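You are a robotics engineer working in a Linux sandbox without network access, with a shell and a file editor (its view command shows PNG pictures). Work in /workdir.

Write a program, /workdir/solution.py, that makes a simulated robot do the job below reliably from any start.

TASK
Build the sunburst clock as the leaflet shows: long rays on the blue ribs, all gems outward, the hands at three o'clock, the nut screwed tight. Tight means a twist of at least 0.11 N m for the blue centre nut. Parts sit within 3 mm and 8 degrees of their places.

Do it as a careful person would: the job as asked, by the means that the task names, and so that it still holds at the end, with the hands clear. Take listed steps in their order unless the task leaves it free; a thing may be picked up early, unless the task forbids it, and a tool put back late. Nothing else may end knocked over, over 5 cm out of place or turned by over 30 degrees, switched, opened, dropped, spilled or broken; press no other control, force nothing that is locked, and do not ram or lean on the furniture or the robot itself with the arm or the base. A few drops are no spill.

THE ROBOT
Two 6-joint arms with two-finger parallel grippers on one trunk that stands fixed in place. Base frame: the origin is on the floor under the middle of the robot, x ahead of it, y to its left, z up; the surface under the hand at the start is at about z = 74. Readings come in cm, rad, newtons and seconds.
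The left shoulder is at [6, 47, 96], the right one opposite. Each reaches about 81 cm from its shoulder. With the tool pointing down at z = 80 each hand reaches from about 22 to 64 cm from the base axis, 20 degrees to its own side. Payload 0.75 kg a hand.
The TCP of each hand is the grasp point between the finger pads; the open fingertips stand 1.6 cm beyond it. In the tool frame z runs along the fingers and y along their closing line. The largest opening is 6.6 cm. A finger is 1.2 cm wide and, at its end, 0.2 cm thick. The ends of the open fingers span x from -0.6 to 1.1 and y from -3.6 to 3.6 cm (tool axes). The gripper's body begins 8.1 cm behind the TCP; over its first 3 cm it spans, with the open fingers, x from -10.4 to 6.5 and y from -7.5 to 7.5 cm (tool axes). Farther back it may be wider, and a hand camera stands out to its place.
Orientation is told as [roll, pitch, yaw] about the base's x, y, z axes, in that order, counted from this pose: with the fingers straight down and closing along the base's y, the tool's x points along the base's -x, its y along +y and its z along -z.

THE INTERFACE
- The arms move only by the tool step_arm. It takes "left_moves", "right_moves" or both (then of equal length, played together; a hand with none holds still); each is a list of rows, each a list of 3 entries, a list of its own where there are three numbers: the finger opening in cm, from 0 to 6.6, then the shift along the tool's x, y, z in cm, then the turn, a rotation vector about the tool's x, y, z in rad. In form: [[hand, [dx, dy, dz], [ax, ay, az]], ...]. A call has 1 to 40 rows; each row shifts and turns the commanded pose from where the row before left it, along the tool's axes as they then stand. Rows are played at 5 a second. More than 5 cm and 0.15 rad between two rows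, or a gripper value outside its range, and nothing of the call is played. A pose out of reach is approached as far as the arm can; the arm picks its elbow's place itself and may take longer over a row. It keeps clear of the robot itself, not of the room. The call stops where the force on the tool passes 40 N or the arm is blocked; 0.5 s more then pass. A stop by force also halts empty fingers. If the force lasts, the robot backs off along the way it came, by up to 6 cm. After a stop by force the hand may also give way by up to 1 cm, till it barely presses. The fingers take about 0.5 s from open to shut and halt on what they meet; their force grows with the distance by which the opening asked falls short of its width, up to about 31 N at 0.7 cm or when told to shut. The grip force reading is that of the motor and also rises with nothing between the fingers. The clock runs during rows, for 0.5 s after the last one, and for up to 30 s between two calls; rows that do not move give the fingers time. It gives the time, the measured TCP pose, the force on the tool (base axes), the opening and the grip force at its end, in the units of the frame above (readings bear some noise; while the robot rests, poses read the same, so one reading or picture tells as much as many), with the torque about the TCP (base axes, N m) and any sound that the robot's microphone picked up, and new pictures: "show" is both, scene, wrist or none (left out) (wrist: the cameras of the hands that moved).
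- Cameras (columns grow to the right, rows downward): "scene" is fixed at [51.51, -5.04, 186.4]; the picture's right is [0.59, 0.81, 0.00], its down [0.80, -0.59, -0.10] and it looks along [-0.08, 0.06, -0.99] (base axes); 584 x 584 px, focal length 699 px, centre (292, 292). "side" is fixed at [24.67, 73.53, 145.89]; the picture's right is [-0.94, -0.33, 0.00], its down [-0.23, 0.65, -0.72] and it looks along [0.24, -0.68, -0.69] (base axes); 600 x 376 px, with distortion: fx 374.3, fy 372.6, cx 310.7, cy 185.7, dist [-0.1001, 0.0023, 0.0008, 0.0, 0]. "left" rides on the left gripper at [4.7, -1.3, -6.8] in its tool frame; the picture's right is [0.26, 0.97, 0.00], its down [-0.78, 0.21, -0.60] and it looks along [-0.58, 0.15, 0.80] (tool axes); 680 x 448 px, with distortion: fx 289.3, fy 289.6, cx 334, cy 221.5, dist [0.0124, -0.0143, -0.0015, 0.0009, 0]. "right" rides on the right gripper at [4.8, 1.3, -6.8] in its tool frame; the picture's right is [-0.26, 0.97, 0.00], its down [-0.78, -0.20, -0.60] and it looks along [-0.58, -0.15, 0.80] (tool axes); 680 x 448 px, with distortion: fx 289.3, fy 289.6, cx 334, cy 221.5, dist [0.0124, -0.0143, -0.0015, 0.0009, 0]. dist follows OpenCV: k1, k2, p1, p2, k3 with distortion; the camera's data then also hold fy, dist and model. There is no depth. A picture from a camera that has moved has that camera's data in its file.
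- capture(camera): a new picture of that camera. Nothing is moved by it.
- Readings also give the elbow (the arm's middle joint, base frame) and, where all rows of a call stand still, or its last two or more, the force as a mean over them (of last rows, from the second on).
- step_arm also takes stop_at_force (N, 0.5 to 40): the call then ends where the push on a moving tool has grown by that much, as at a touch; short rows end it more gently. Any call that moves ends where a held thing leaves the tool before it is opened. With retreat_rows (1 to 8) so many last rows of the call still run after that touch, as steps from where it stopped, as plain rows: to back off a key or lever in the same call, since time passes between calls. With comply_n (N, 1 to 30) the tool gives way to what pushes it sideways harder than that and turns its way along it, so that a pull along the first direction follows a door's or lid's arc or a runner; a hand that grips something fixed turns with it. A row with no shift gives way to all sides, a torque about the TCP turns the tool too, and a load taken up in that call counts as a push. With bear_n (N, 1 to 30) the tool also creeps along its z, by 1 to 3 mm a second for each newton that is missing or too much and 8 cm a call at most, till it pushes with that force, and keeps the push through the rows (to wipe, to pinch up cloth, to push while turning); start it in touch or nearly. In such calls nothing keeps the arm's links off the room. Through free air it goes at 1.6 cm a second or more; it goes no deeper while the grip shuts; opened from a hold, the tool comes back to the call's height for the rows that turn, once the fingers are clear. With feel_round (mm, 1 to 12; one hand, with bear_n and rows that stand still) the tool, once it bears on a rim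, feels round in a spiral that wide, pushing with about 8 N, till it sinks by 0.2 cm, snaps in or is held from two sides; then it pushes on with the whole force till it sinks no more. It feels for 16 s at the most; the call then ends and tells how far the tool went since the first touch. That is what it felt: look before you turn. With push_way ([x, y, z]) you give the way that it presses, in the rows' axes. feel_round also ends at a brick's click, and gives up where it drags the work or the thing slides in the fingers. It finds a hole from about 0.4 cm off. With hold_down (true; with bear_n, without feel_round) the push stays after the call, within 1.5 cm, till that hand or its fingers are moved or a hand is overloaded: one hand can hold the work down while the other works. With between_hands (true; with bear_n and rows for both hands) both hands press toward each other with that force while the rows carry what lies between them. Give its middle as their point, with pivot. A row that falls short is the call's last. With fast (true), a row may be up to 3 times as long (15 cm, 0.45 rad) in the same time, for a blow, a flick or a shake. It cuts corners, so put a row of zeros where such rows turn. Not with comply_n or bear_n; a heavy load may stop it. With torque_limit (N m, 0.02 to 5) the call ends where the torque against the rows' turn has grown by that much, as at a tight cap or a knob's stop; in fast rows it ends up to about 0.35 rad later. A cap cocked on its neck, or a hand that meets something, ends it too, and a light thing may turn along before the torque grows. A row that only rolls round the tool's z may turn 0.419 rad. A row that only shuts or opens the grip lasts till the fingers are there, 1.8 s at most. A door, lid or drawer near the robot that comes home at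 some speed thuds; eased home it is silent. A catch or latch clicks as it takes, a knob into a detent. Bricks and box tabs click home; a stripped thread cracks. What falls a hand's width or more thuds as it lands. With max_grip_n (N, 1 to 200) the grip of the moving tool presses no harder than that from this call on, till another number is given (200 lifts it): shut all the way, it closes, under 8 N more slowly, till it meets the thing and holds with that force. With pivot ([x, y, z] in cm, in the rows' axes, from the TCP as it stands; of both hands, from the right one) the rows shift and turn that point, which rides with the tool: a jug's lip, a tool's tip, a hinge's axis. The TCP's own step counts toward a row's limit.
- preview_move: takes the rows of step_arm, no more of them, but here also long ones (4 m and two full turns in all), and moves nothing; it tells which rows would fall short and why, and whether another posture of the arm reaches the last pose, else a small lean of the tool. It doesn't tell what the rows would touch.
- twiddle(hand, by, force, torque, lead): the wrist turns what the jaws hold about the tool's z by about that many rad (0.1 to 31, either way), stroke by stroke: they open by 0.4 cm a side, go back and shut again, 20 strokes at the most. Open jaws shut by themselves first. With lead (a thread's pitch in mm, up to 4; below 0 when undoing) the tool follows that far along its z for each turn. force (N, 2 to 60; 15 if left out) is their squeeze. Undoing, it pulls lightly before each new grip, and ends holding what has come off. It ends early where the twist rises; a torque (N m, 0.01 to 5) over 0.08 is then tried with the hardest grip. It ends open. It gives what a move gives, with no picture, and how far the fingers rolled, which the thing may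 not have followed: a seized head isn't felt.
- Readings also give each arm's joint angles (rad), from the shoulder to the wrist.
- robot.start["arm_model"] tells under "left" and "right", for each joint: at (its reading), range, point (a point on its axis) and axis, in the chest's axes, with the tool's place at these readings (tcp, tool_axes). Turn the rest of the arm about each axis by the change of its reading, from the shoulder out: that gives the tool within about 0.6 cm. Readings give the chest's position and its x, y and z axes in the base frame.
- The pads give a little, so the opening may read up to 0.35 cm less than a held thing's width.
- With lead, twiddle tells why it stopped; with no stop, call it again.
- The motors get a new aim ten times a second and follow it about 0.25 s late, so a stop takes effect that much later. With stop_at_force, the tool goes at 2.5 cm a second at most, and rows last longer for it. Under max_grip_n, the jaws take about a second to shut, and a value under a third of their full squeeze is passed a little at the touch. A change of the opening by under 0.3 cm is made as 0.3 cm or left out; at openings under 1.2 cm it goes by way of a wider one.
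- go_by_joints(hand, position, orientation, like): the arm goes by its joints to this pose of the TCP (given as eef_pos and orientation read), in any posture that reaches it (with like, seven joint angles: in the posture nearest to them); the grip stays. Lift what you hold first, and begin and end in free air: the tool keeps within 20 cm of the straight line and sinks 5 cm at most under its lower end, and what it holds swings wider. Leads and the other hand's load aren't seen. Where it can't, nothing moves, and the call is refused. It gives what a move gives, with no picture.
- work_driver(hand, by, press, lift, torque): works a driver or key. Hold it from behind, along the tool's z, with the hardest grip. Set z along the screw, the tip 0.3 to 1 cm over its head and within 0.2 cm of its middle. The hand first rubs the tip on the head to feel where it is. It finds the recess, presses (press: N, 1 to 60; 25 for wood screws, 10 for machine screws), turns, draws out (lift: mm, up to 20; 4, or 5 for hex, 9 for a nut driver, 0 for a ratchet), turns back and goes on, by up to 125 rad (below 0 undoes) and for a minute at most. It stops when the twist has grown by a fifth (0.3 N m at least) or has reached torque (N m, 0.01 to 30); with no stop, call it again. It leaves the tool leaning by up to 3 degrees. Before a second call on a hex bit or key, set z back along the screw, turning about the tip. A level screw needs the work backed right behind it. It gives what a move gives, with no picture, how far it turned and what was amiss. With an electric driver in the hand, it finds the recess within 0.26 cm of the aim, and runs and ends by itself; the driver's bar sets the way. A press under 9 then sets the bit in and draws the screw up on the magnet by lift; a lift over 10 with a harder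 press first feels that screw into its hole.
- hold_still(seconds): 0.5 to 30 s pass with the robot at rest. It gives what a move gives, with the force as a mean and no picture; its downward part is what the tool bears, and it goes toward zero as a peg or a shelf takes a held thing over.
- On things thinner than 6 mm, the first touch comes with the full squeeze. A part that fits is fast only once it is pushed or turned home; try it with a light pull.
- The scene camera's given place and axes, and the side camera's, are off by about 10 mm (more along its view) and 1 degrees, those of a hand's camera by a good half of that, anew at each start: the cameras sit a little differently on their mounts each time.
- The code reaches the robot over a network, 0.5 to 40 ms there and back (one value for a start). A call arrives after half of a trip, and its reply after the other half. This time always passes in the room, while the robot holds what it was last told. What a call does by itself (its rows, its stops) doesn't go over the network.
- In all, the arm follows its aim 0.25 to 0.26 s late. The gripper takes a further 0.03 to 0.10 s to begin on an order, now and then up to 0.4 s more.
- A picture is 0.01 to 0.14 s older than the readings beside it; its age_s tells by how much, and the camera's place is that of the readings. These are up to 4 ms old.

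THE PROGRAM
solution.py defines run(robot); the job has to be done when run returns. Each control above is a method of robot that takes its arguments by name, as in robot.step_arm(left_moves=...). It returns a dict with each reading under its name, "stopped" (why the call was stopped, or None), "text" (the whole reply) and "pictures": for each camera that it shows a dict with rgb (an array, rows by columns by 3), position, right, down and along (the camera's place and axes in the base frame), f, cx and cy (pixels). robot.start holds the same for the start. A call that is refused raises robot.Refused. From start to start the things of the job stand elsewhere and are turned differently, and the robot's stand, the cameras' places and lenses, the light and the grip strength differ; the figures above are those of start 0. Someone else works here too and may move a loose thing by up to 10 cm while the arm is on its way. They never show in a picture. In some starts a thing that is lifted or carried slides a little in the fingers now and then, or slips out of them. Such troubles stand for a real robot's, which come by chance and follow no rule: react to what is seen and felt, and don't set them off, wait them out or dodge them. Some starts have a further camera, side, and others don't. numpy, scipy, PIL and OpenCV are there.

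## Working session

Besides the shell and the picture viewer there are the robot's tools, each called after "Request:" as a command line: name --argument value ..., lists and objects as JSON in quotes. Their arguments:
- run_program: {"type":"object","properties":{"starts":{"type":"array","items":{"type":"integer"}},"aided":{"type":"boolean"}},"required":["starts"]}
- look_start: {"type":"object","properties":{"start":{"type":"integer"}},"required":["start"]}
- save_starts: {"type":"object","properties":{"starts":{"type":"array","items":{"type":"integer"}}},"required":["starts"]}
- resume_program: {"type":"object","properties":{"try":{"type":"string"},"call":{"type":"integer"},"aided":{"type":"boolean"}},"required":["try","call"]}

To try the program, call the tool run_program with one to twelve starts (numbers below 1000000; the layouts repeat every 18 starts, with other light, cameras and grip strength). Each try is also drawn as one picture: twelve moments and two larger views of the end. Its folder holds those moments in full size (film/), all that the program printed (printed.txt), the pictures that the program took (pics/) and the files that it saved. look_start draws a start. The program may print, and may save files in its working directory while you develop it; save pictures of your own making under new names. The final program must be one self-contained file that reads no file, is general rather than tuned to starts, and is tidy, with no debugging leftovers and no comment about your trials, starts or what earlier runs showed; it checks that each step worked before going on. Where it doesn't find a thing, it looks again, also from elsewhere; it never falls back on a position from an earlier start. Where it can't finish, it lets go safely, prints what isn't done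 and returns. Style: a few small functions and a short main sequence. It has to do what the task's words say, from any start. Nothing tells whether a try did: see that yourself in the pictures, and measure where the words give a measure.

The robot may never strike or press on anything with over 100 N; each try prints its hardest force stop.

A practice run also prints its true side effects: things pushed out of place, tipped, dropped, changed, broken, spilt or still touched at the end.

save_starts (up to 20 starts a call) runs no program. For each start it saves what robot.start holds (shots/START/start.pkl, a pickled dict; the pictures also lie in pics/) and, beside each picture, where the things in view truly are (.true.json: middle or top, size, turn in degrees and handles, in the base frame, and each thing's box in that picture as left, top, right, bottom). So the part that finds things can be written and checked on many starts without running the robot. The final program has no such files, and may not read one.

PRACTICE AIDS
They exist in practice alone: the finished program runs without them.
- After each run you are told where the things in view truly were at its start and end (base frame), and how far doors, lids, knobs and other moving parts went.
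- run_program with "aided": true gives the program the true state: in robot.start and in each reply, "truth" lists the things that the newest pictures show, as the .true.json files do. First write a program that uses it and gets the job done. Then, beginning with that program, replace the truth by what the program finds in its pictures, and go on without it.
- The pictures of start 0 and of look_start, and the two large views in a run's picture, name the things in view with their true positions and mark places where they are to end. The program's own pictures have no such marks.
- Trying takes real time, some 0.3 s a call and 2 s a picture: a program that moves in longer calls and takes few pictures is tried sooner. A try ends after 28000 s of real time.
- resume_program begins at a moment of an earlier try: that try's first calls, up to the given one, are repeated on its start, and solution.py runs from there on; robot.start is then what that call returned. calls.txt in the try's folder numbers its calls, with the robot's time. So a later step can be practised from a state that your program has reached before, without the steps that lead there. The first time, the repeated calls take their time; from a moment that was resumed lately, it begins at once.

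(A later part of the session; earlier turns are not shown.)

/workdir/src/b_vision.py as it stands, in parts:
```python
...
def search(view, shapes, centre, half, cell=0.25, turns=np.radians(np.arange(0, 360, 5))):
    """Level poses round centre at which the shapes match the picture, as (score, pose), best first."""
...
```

View /workdir/pics/m.png

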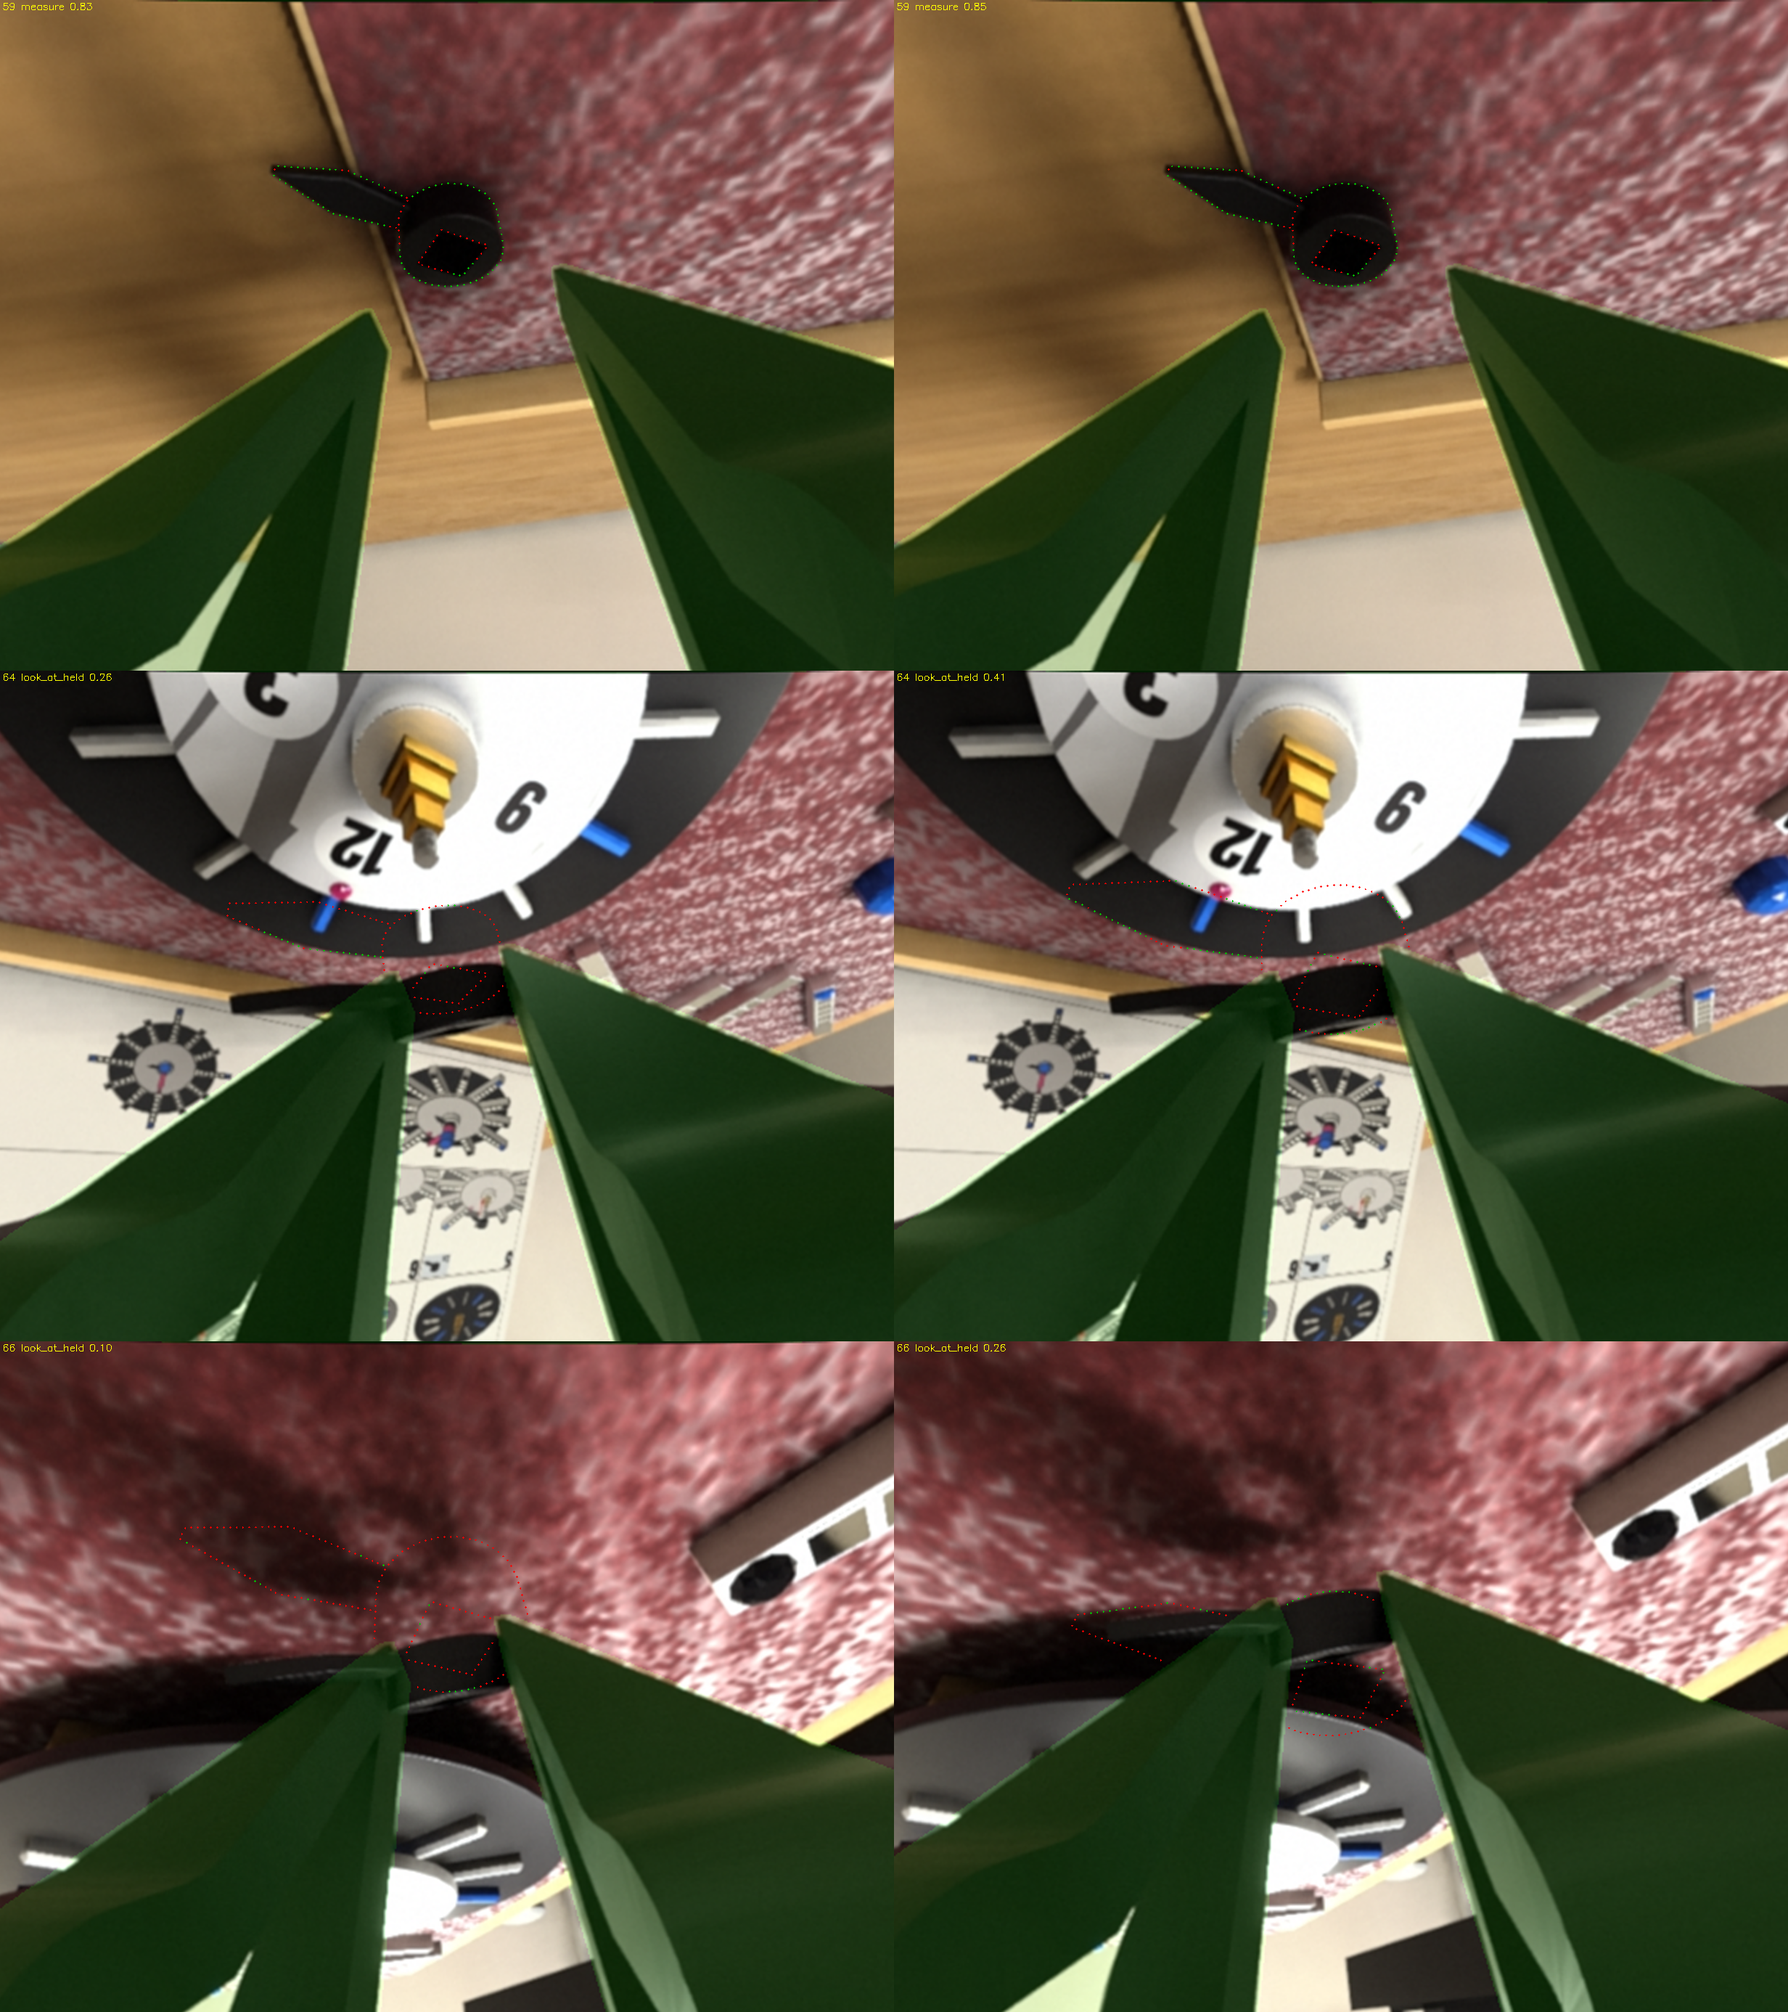

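```bash
cd /workdir && python3 - <<'E'
import re,glob,collections
import numpy as np
S=collections.defaultdict(list)
for f in sorted(glob.glob('runs/01[348]_*/trace.txt')):
    kind=None; prev=None
    for l in open(f):
        m=re.search(r'NEXT (.*)',l)
        if m: kind=m.group(1)
        m=re.search(r'\[(\d+) .*look_at_held held 1 sup (\S+) sc (\S+) .* moved \[(.*)\]',l)
        if m:
            cur=(int(m.group(1)),float(m.group(2)),float(m.group(3)),np.array(m.group(4).split(),float))
            if prev and prev[0]==cur[0]:
                b=prev if prev[2]>0.9*cur[2] else cur
                S[kind].append((b[1],f[5:-10],b[0],b is cur,b[3])); prev=None
            else: prev=cur
for k,v in S.items():
    v.sort(key=lambda x:x[0]); print(k,len(v),np.quantile([x[0] for x in v],[0,.05,.25,.5,1]))
    for x in v[:7]: print('    ',x)
    print('  big'); 
    for x in v:
        if abs(x[4][:3]).max()>0.45 or abs(x[4][3:]).max()>7: print('    ',x)
E
```

```text
long ray 107 [0.38  0.413 0.59  0.67  1.   ]
     (0.38, '013_start14', 167, True, array([-1.14, -0.12, -1.94, -3.16, 17.69, -0.38]))
     (0.39, '013_start3', 102, False, array([ 0.24,  0.03,  0.22, -0.78, -4.36,  0.67]))
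     (0.4, '013_start0', 393, True, array([ 0.27,  0.09,  0.01, -2.87, -5.88,  1.54]))
     (0.41, '013_start0', 315, False, array([-0.05,  0.09,  0.16, -1.37, -2.98,  0.61]))
     (0.41, '013_start13', 204, False, array([-0.16, -0.08, -0.09, -0.92,  1.16, -0.92]))
     (0.41, '013_start3', 52, False, array([ 0.04,  0.02,  0.37, -0.35,  1.39, -0.64]))
     (0.42, '013_start0', 262, True, array([ -0.16,   0.24,   0.53,   1.24, -19.77,   6.23]))
  big
     (0.38, '013_start14', 167, True, array([-1.14, -0.12, -1.94, -3.16, 17.69, -0.38]))
     (0.42, '013_start0', 262, True, array([ -0.16,   0.24,   0.53,   1.24, -19.77,   6.23]))
     (0.45, '013_start13', 315, True, array([-0.83,  0.21,  0.19, -2.77,  7.55,  0.08]))
     (0.46, '013_start13', 76, True, array([ 0.24,  0.02, -0.04, -4.48, -8.49,  1.35]))
     (0.49, '013_start8', 182, True, array([-1.43,  0.36,  1.31, -2.66,  7.8 , -2.3 ]))
     (0.51, '013_start13', 176, True, array([-0.42,  0.17,  0.55,  0.06,  0.08, -0.98]))
     (0.55, '013_start14', 181, True, array([-0.66, -0.07, -0.03, -2.03,  4.75, -1.25]))
     (0.58, '013_start0', 211, True, array([ 0.15,  0.14,  0.23, -2.3 , -7.15,  1.41]))
     (0.6, '013_start13', 302, True, array([ 0.25,  0.2 ,  0.43, -5.96,  7.27, -1.29]))
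     (0.63, '013_start13', 246, True, array([ 0.02,  0.21,  0.45, -4.51,  7.95, -2.22]))
     (0.63, '013_start8', 55, True, array([-0.86,  0.16,  0.3 , -3.93,  7.25, -2.01]))
     (0.66, '013_start8', 166, True, array([-0.2 ,  0.2 ,  0.81, -1.4 , -1.34,  1.16]))
     (0.67, '013_start0', 198, True, array([ 0.08,  0.19,  0.47, -3.77,  5.26, -1.71]))
     (0.81, '013_start14', 114, True, array([ 1.000e-02,  4.000e-02,  1.600e-01, -5.700e-01, -1.038e+01,
        3.900e-01]))
short ray 57 [0.52  0.624 0.74  0.78  0.99 ]
     (0.52, '014_start3', 381, False, array([ 0.08, -0.  ,  0.06, -0.07, -1.51, -0.81]))
     (0.55, '014_start14', 349, False, array([-0.01,  0.02,  0.02, -0.02, -0.05, -0.16]))
     (0.6, '014_start8', 247, False, array([-0.02, -0.04, -0.02, -0.16, -1.71, -0.  ]))
     (0.63, '014_start8', 262, False, array([ 0.13,  0.  ,  0.03, -0.03, -1.09, -0.48]))
     (0.66, '014_start14', 223, False, array([ 0.01, -0.02, -0.04, -0.08, -1.33, -0.46]))
     (0.68, '014_start14', 478, False, array([ 0.45,  0.07,  0.02,  0.23, -5.86,  0.04]))
     (0.69, '014_start14', 330, False, array([-0.  , -0.  ,  0.  ,  0.17,  0.03, -0.31]))
  big
     (0.75, '014_start3', 241, True, array([ 0.63, -0.07, -1.  , -0.06,  7.43, -1.27]))
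dial 10 [0.76  0.796 0.85  0.885 0.97 ]
     (0.76, '014_start8', 281, False, array([ 0.01, -0.  , -0.  , -0.1 , -0.06,  0.45]))
     (0.84, '018_start15', 43, False, array([ 0.01,  0.03, -0.01, -0.06,  0.1 , -1.02]))
     (0.85, '018_start12', 44, False, array([-0.01,  0.  ,  0.05, -0.07, -0.13, -0.03]))
     (0.85, '018_start8', 43, False, array([-0.01,  0.01,  0.01, -0.12,  0.01,  0.29]))
     (0.88, '018_start0', 44, False, array([ 0.09,  0.01,  0.01,  0.18, -0.28, -1.56]))
     (0.89, '014_start14', 508, False, array([-0.01,  0.02,  0.01, -0.27, -0.57,  0.45]))
     (0.89, '018_start3', 44, False, array([-0.02,  0.02, -0.02, -0.25, -0.11, -0.71]))
  big
hour hand 14 [0.05  0.089 0.42  0.5   0.91 ]
     (0.05, '018_start12', 70, False, array([-0.02,  0.02,  0.1 ,  0.21, -0.99,  0.88]))
     (0.11, '018_start12', 74, False, array([-0.08, -0.03, -0.  , -0.01,  1.62, -2.48]))
     (0.26, '018_start12', 66, True, array([-1.09, -0.09, -0.8 , -0.25, -6.77, -6.57]))
     (0.41, '018_start12', 64, True, array([ 1.05,  0.47, -1.56, -0.55, -8.85, -8.2 ]))
     (0.45, '018_start0', 67, False, array([-0.07,  0.01, -0.02,  0.1 ,  1.06, -0.27]))
     (0.46, '018_start12', 104, False, array([ 0.02, -0.04, -0.05, -0.09,  1.21, -1.06]))
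     (0.5, '018_start15', 93, False, array([-0.02,  0.02,  0.02,  0.19,  0.74,  0.95]))
  big
     (0.26, '018_start12', 66, True, array([-1.09, -0.09, -0.8 , -0.25, -6.77, -6.57]))
     (0.41, '018_start12', 64, True, array([ 1.05,  0.47, -1.56, -0.55, -8.85, -8.2 ]))
     (0.5, '018_start8', 75, True, array([ 0.18, -0.09, -1.15, -1.45, -7.3 ,  0.37]))
minute hand 7 [0.87  0.873 0.88  0.9   0.97 ]
     (0.87, '014_start8', 371, False, array([-0.08,  0.  ,  0.01,  0.02, -1.2 , -0.89]))
     (0.88, '018_start3', 84, False, array([ 0.11,  0.  ,  0.05, -0.23,  1.23,  2.57]))
     (0.88, '018_start8', 117, False, array([-0.04,  0.01,  0.04,  0.12,  0.48, -0.35]))
     (0.9, '018_start15', 110, False, array([-0.  ,  0.02,  0.01,  0.09, -0.44, -0.53]))
     (0.92, '018_start14', 79, False, array([-0.09, -0.01,  0.  , -0.1 , -1.05, -0.42]))
     (0.94, '018_start0', 85, False, array([-0.07,  0.01,  0.09,  0.04,  0.47,  0.05]))
     (0.97, '018_start12', 121, True, array([-0.05, -0.02, -0.22,  0.86,  0.11, -4.19]))
  big
nut 24 [0.46  0.633 0.765 0.85  0.97 ]
     (0.46, '018_start3', 351, False, array([-0.11,  0.02,  0.03,  0.11, -1.65,  0.34]))
     (0.63, '018_start14', 112, False, array([-0.03,  0.03, -0.16,  0.02,  0.36, -0.25]))
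     (0.65, '018_start3', 389, True, array([-0.75,  0.04,  0.07, -0.74, -2.02, -2.73]))
     (0.69, '018_start8', 137, False, array([ 0.01,  0.  , -0.06,  0.1 ,  0.03,  0.28]))
     (0.73, '018_start3', 381, True, array([-0.26,  0.06, -0.05, -2.43, -2.29, -3.28]))
     (0.75, '018_start3', 378, True, array([-0.  , -0.02, -0.53,  0.82,  4.42,  5.19]))
     (0.77, '018_start14', 98, False, array([ 0.04, -0.02, -0.17, -0.01,  0.78, -0.11]))
  big
     (0.65, '018_start3', 389, True, array([-0.75,  0.04,  0.07, -0.74, -2.02, -2.73]))
     (0.75, '018_start3', 378, True, array([-0.  , -0.02, -0.53,  0.82,  4.42,  5.19]))
```

```bash
cd /workdir/dev && python3 fv.py 4 1.6 400 330 018_start8 75 018_start0 67 018_start12 104 018_start15 93 014_start3 241 381 014_start14 478 349 && cd .. && grep -n "look_at_held\|lower\|BUILT\|PUT" runs/018_start8/trace.txt | sed -n 1,30p | cut -c1-170; grep -n "^\[2[34][0-9] " runs/014_start3/trace.txt | cut -c1-170 | sed -n 10,45p
```

```text
47:[43 99s]       fit look_at_held held 1 sup 0.85 sc 251 at [43.32  3.58 84.58] moved [-0.01  0.01  0.01 -0.12  0.01  0.29]
48:[43 99s]       fit look_at_held held 1 sup 0.86 sc 251 at [43.32  3.57 84.58] moved [-0.02  0.    0.01 -0.2   0.22  0.23]
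59:[52 124s]    lower 0.28 span 58.6
62:[55 127s] BUILT dial 1
90:[75 168s]       fit look_at_held held 1 sup 0.19 sc 18 at [43.62  3.9  85.58] moved [-0.3  -0.03 -0.09 -0.27 -1.44  0.76]
91:[75 168s]       fit look_at_held held 1 sup 0.50 sc 60 at [43.1   3.3  86.42] moved [ 0.18 -0.09 -1.15 -1.45 -7.3   0.37]
99:[81 184s]    lower 3.01 span 59.5
100:[83 186s]       fit look_at_held held 1 sup 0.57 sc 61 at [43.95  3.82 84.01] moved [-0.05 -0.02  0.02 -0.43 -1.91  2.72]
101:[83 186s]       fit look_at_held held 1 sup 0.58 sc 72 at [44.02  3.86 83.97] moved [-0.12 -0.04  0.09 -2.65 -4.45  1.79]
103:[85 190s]       fit look_at_held held 1 sup 0.60 sc 46 at [50.87 -8.31 76.67] moved [-0.01  0.02 -0.04 -0.07  0.14 -0.26]
104:[85 190s]       fit look_at_held held 1 sup 0.63 sc 53 at [50.84 -8.11 76.49] moved [-0.17  0.11  0.15 -3.12 -2.87 -4.8 ]
108:[89 197s] PUT DOWN hour hand [50.56 -8.6  74.96]
121:[98 212s]       fit look_at_held held 1 sup 0.62 sc 76 at [43.47  3.62 85.11] moved [-0.22 -0.04 -0.04 -0.01 -3.34  2.6 ]
122:[98 212s]       fit look_at_held held 1 sup 0.60 sc 86 at [43.47  3.6  85.16] moved [-0.22 -0.04 -0.08 -0.36 -6.2   2.61]
130:[104 228s]    lower 0.12 span 54.7
133:[107 231s] BUILT hour hand 2
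146:[117 260s]       fit look_at_held held 1 sup 0.88 sc 140 at [43.64  3.4  84.76] moved [-0.04  0.01  0.04  0.12  0.48 -0.35]
147:[117 260s]       fit look_at_held held 1 sup 0.88 sc 140 at [43.61  3.39 84.64] moved [-0.09 -0.    0.15 -0.87  2.47 -0.73]
156:[124 278s]    lower 0.16 span 58.9
159:[127 281s] BUILT minute hand 3
172:[137 305s]       fit look_at_held held 1 sup 0.69 sc 34 at [43.42  3.21 84.67] moved [ 0.01  0.   -0.06  0.1   0.03  0.28]
173:[137 305s]       fit look_at_held held 1 sup 0.77 sc 36 at [43.38  3.18 84.78] moved [ 0.06  0.02 -0.17  2.01 -2.96  0.15]
178:[140 311s]    lower 0.05 span 57.9
183:[145 324s] BUILT nut 4
615:[567 1096s]       fit look_at_held held 1 sup 0.85 sc 41 at [43.41  3.35 84.87] moved [ 0.01  0.01 -0.08 -0.08 -0.17  0.05]
616:[567 1096s]       fit look_at_held held 1 sup 0.86 sc 43 at [43.41  3.34 84.89] moved [ 0.02  0.   -0.1   0.73  0.69 -0.09]
624:[573 1111s]    lower 0.98 span 57.9
625:[575 1113s]       fit look_at_held held 1 sup 0.94 sc 45 at [43.46  3.31 84.86] moved [-0.05 -0.    0.    0.    0.08 -0.08]
626:[575 1113s]       fit look_at_held held 1 sup 0.94 sc 43 at [43.45  3.31 84.88] moved [-0.04 -0.   -0.01 -0.08  0.43 -1.04]
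634:[581 1128s]    lower 0.95 span 57.9
449:[234 496s]       fit measure short ray 1 sup 0.78 sc 92 at [33.07 16.66 74.92] moved [ 0.13 -0.05  0.    0.06  0.03  0.05]
450:[234 496s]       fit measure short ray 1 sup 0.82 sc 109 at [32.92 16.31 75.32] moved [-0.25 -0.13  0.44  0.82 -8.71 -1.79]
451:[234 496s]       fit measure short ray 1 sup 0.52 sc 46 at [33.49 17.23 75.03] moved [-0.83  0.07  0.11  0.09  0.21 -0.54]
452:[234 496s]       fit measure short ray 1 sup 0.58 sc 58 at [33.39 16.89 75.65] moved [-0.5   0.18  0.77 -2.84 -6.26  1.06]
453:[234 496s]       fit gem_showing gem 1 sup 0.15 sc 2 at [32.9  15.95 75.87] moved [-0.04 -0.02 -0.02 -0.07 -0.03 -0.04]
454:[234 496s]       fit gem_showing gem 1 sup 0.30 sc 3 at [33.48 17.   75.6 ] moved [ 0.1   0.03 -0.02  0.03 -0.    0.2 ]
455:[234 496s]       fit gem_showing gem 1 sup 0.55 sc 28 at [32.94 16.36 75.33] moved [ 0.06  0.01  0.   -0.11 -0.08 -0.05]
456:[234 496s]       fit gem_showing gem 1 sup 0.00 sc -7 at [33.37 16.9  75.65] moved [ 0.01 -0.02 -0.   -0.1   0.02 -0.17]
457:[234 496s]    located short ray [32.92 16.31 75.32  4.92 -7.61 53.1 ] tilt 9
458:[234 496s]       fit gem_showing gem 1 sup 0.45 sc 27 at [32.95 16.36 75.33] moved [ 0.06  0.    0.   -0.16 -0.06 -0.1 ]
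459:[234 496s] route short ray [32.92 16.31 75.32] left grip [-2.04  0.    1.23] tilt 6 to [3.93 6.8 ] [36.29 10.29 75.92  0.    0.   90.6 ]
460:[236 500s]       fit measure short ray 2 sup 0.51 sc 171 at [33.11 16.63 74.95] moved [ 0.37  0.04  0.03 -0.05  0.09  2.05]
461:[236 500s]       fit measure short ray 2 sup 0.78 sc 331 at [33.01 16.22 75.28] moved [ -0.03  -0.13  -0.03 -10.11 -10.96  -3.09]
462:[236 500s]    located short ray [ 33.01  16.22  75.28   0.82 -22.18  48.61] tilt 22
463:[237 502s]       glide left [31.39 14.53 76.43] err mm [ 1.94 -0.29  1.99] deg [0.06 0.09 0.01] lag [ 3.5  -5.14  2.09] F [0.6, -1.3, 1.6]
464:[238 503s]       glide left [31.39 14.53 75.73] err mm [1.94 0.36 4.66] deg [ 0.03 -0.37 -0.37] lag [ 5.44 -4.77  6.76] F [-2.6, 1.5, 19.5]
465:[239 504s]    grip 0 1.21 [31.15 14.88 76.06]
466:[241 507s]       fit look_at_held held 1 sup 0.46 sc 86 at [36.41  7.69 78.44] moved [ 0.3   0.05 -0.19 -0.29  0.1  -0.73]
467:[241 507s]       fit look_at_held held 1 sup 0.75 sc 104 at [36.52  7.45 79.27] moved [ 0.63 -0.07 -1.   -0.06  7.43 -1.27]
468:[242 509s]       glide left [36.26  8.98 77.26] err mm [-1.85  0.96 -2.28] deg [-0.15  0.21  0.1 ] lag [-0.5   0.15 -0.98] F [-5.4, 6.1, 2.0]
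469:[243 510s]       glide left [36.26  8.98 76.46] err mm [-0.22 -1.34  4.05] deg [-0.21  0.22  0.21] lag [-0.72 -1.19  3.06] F [-7.0, 9.2, 8.1]
470:[244 512s]    grip 2.3 2.3 [36.43  8.8  76.87]
471:[245 513s] PUT DOWN short ray [36.29 10.29 75.92]
472:[245 513s] NEXT short ray
473:[245 513s] route short ray [36.29 10.29 75.92] left grip [-1.17  0.    1.22] tilt 0 to [3.93 6.8 ] [36.26 13.29 75.92  0.    0.   90.6 ]
474:[247 516s]       fit measure long ray 1 sup 0.41 sc 187 at [36.3  11.58 75.94] moved [ 0.11  0.01  0.02  0.04 -0.17 -0.72]
475:[247 516s]       fit measure long ray 1 sup 0.55 sc 196 at [36.21 11.54 75.85] moved [ 0.15 -0.08 -0.03 -5.89 -6.48  1.05]
476:[247 516s]       fit measure long ray 1 sup 0.62 sc 191 at [36.29 11.76 75.92] moved [ 0.07  0.    0.    0.06  0.1  -0.4 ]
477:[247 516s]       fit measure long ray 1 sup 0.74 sc 204 at [36.32 11.56 76.12] moved [-0.13 -0.03  0.24  2.06  5.38  0.79]
478:[247 516s]       fit measure short ray 1 sup 0.86 sc 207 at [36.27 10.54 75.91] moved [ 0.05  0.02 -0.    0.03 -0.11 -0.38]
479:[247 516s]       fit measure short ray 1 sup 0.97 sc 208 at [36.28 10.48 76.03] moved [-0.01  0.01  0.15  3.29  1.29  0.18]
480:[247 516s]       fit measure short ray 1 sup 0.53 sc 162 at [36.29 10.47 75.97] moved [ 0.02  0.    0.05 -0.08  0.21 -0.25]
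481:[247 516s]       fit measure short ray 1 sup 0.62 sc 150 at [36.32 10.   76.29] moved [  0.48   0.03   0.41  -3.88 -14.37   3.07]
482:[247 516s]       fit gem_showing gem 1 sup 0.15 sc 5 at [36.26 11.54 75.95] moved [ 0.04 -0.04  0.01 -0.13 -0.03 -0.1 ]
483:[247 516s]       fit gem_showing gem 1 sup 0.05 sc 0 at [36.3  11.65 75.92] moved [-0.11 -0.01 -0.   -0.02 -0.05  0.1 ]
484:[247 516s]       fit gem_showing gem 1 sup 0.60 sc 28 at [36.27 10.54 75.91] moved [ 0.  0.  0.  0. -0. -0.]
```

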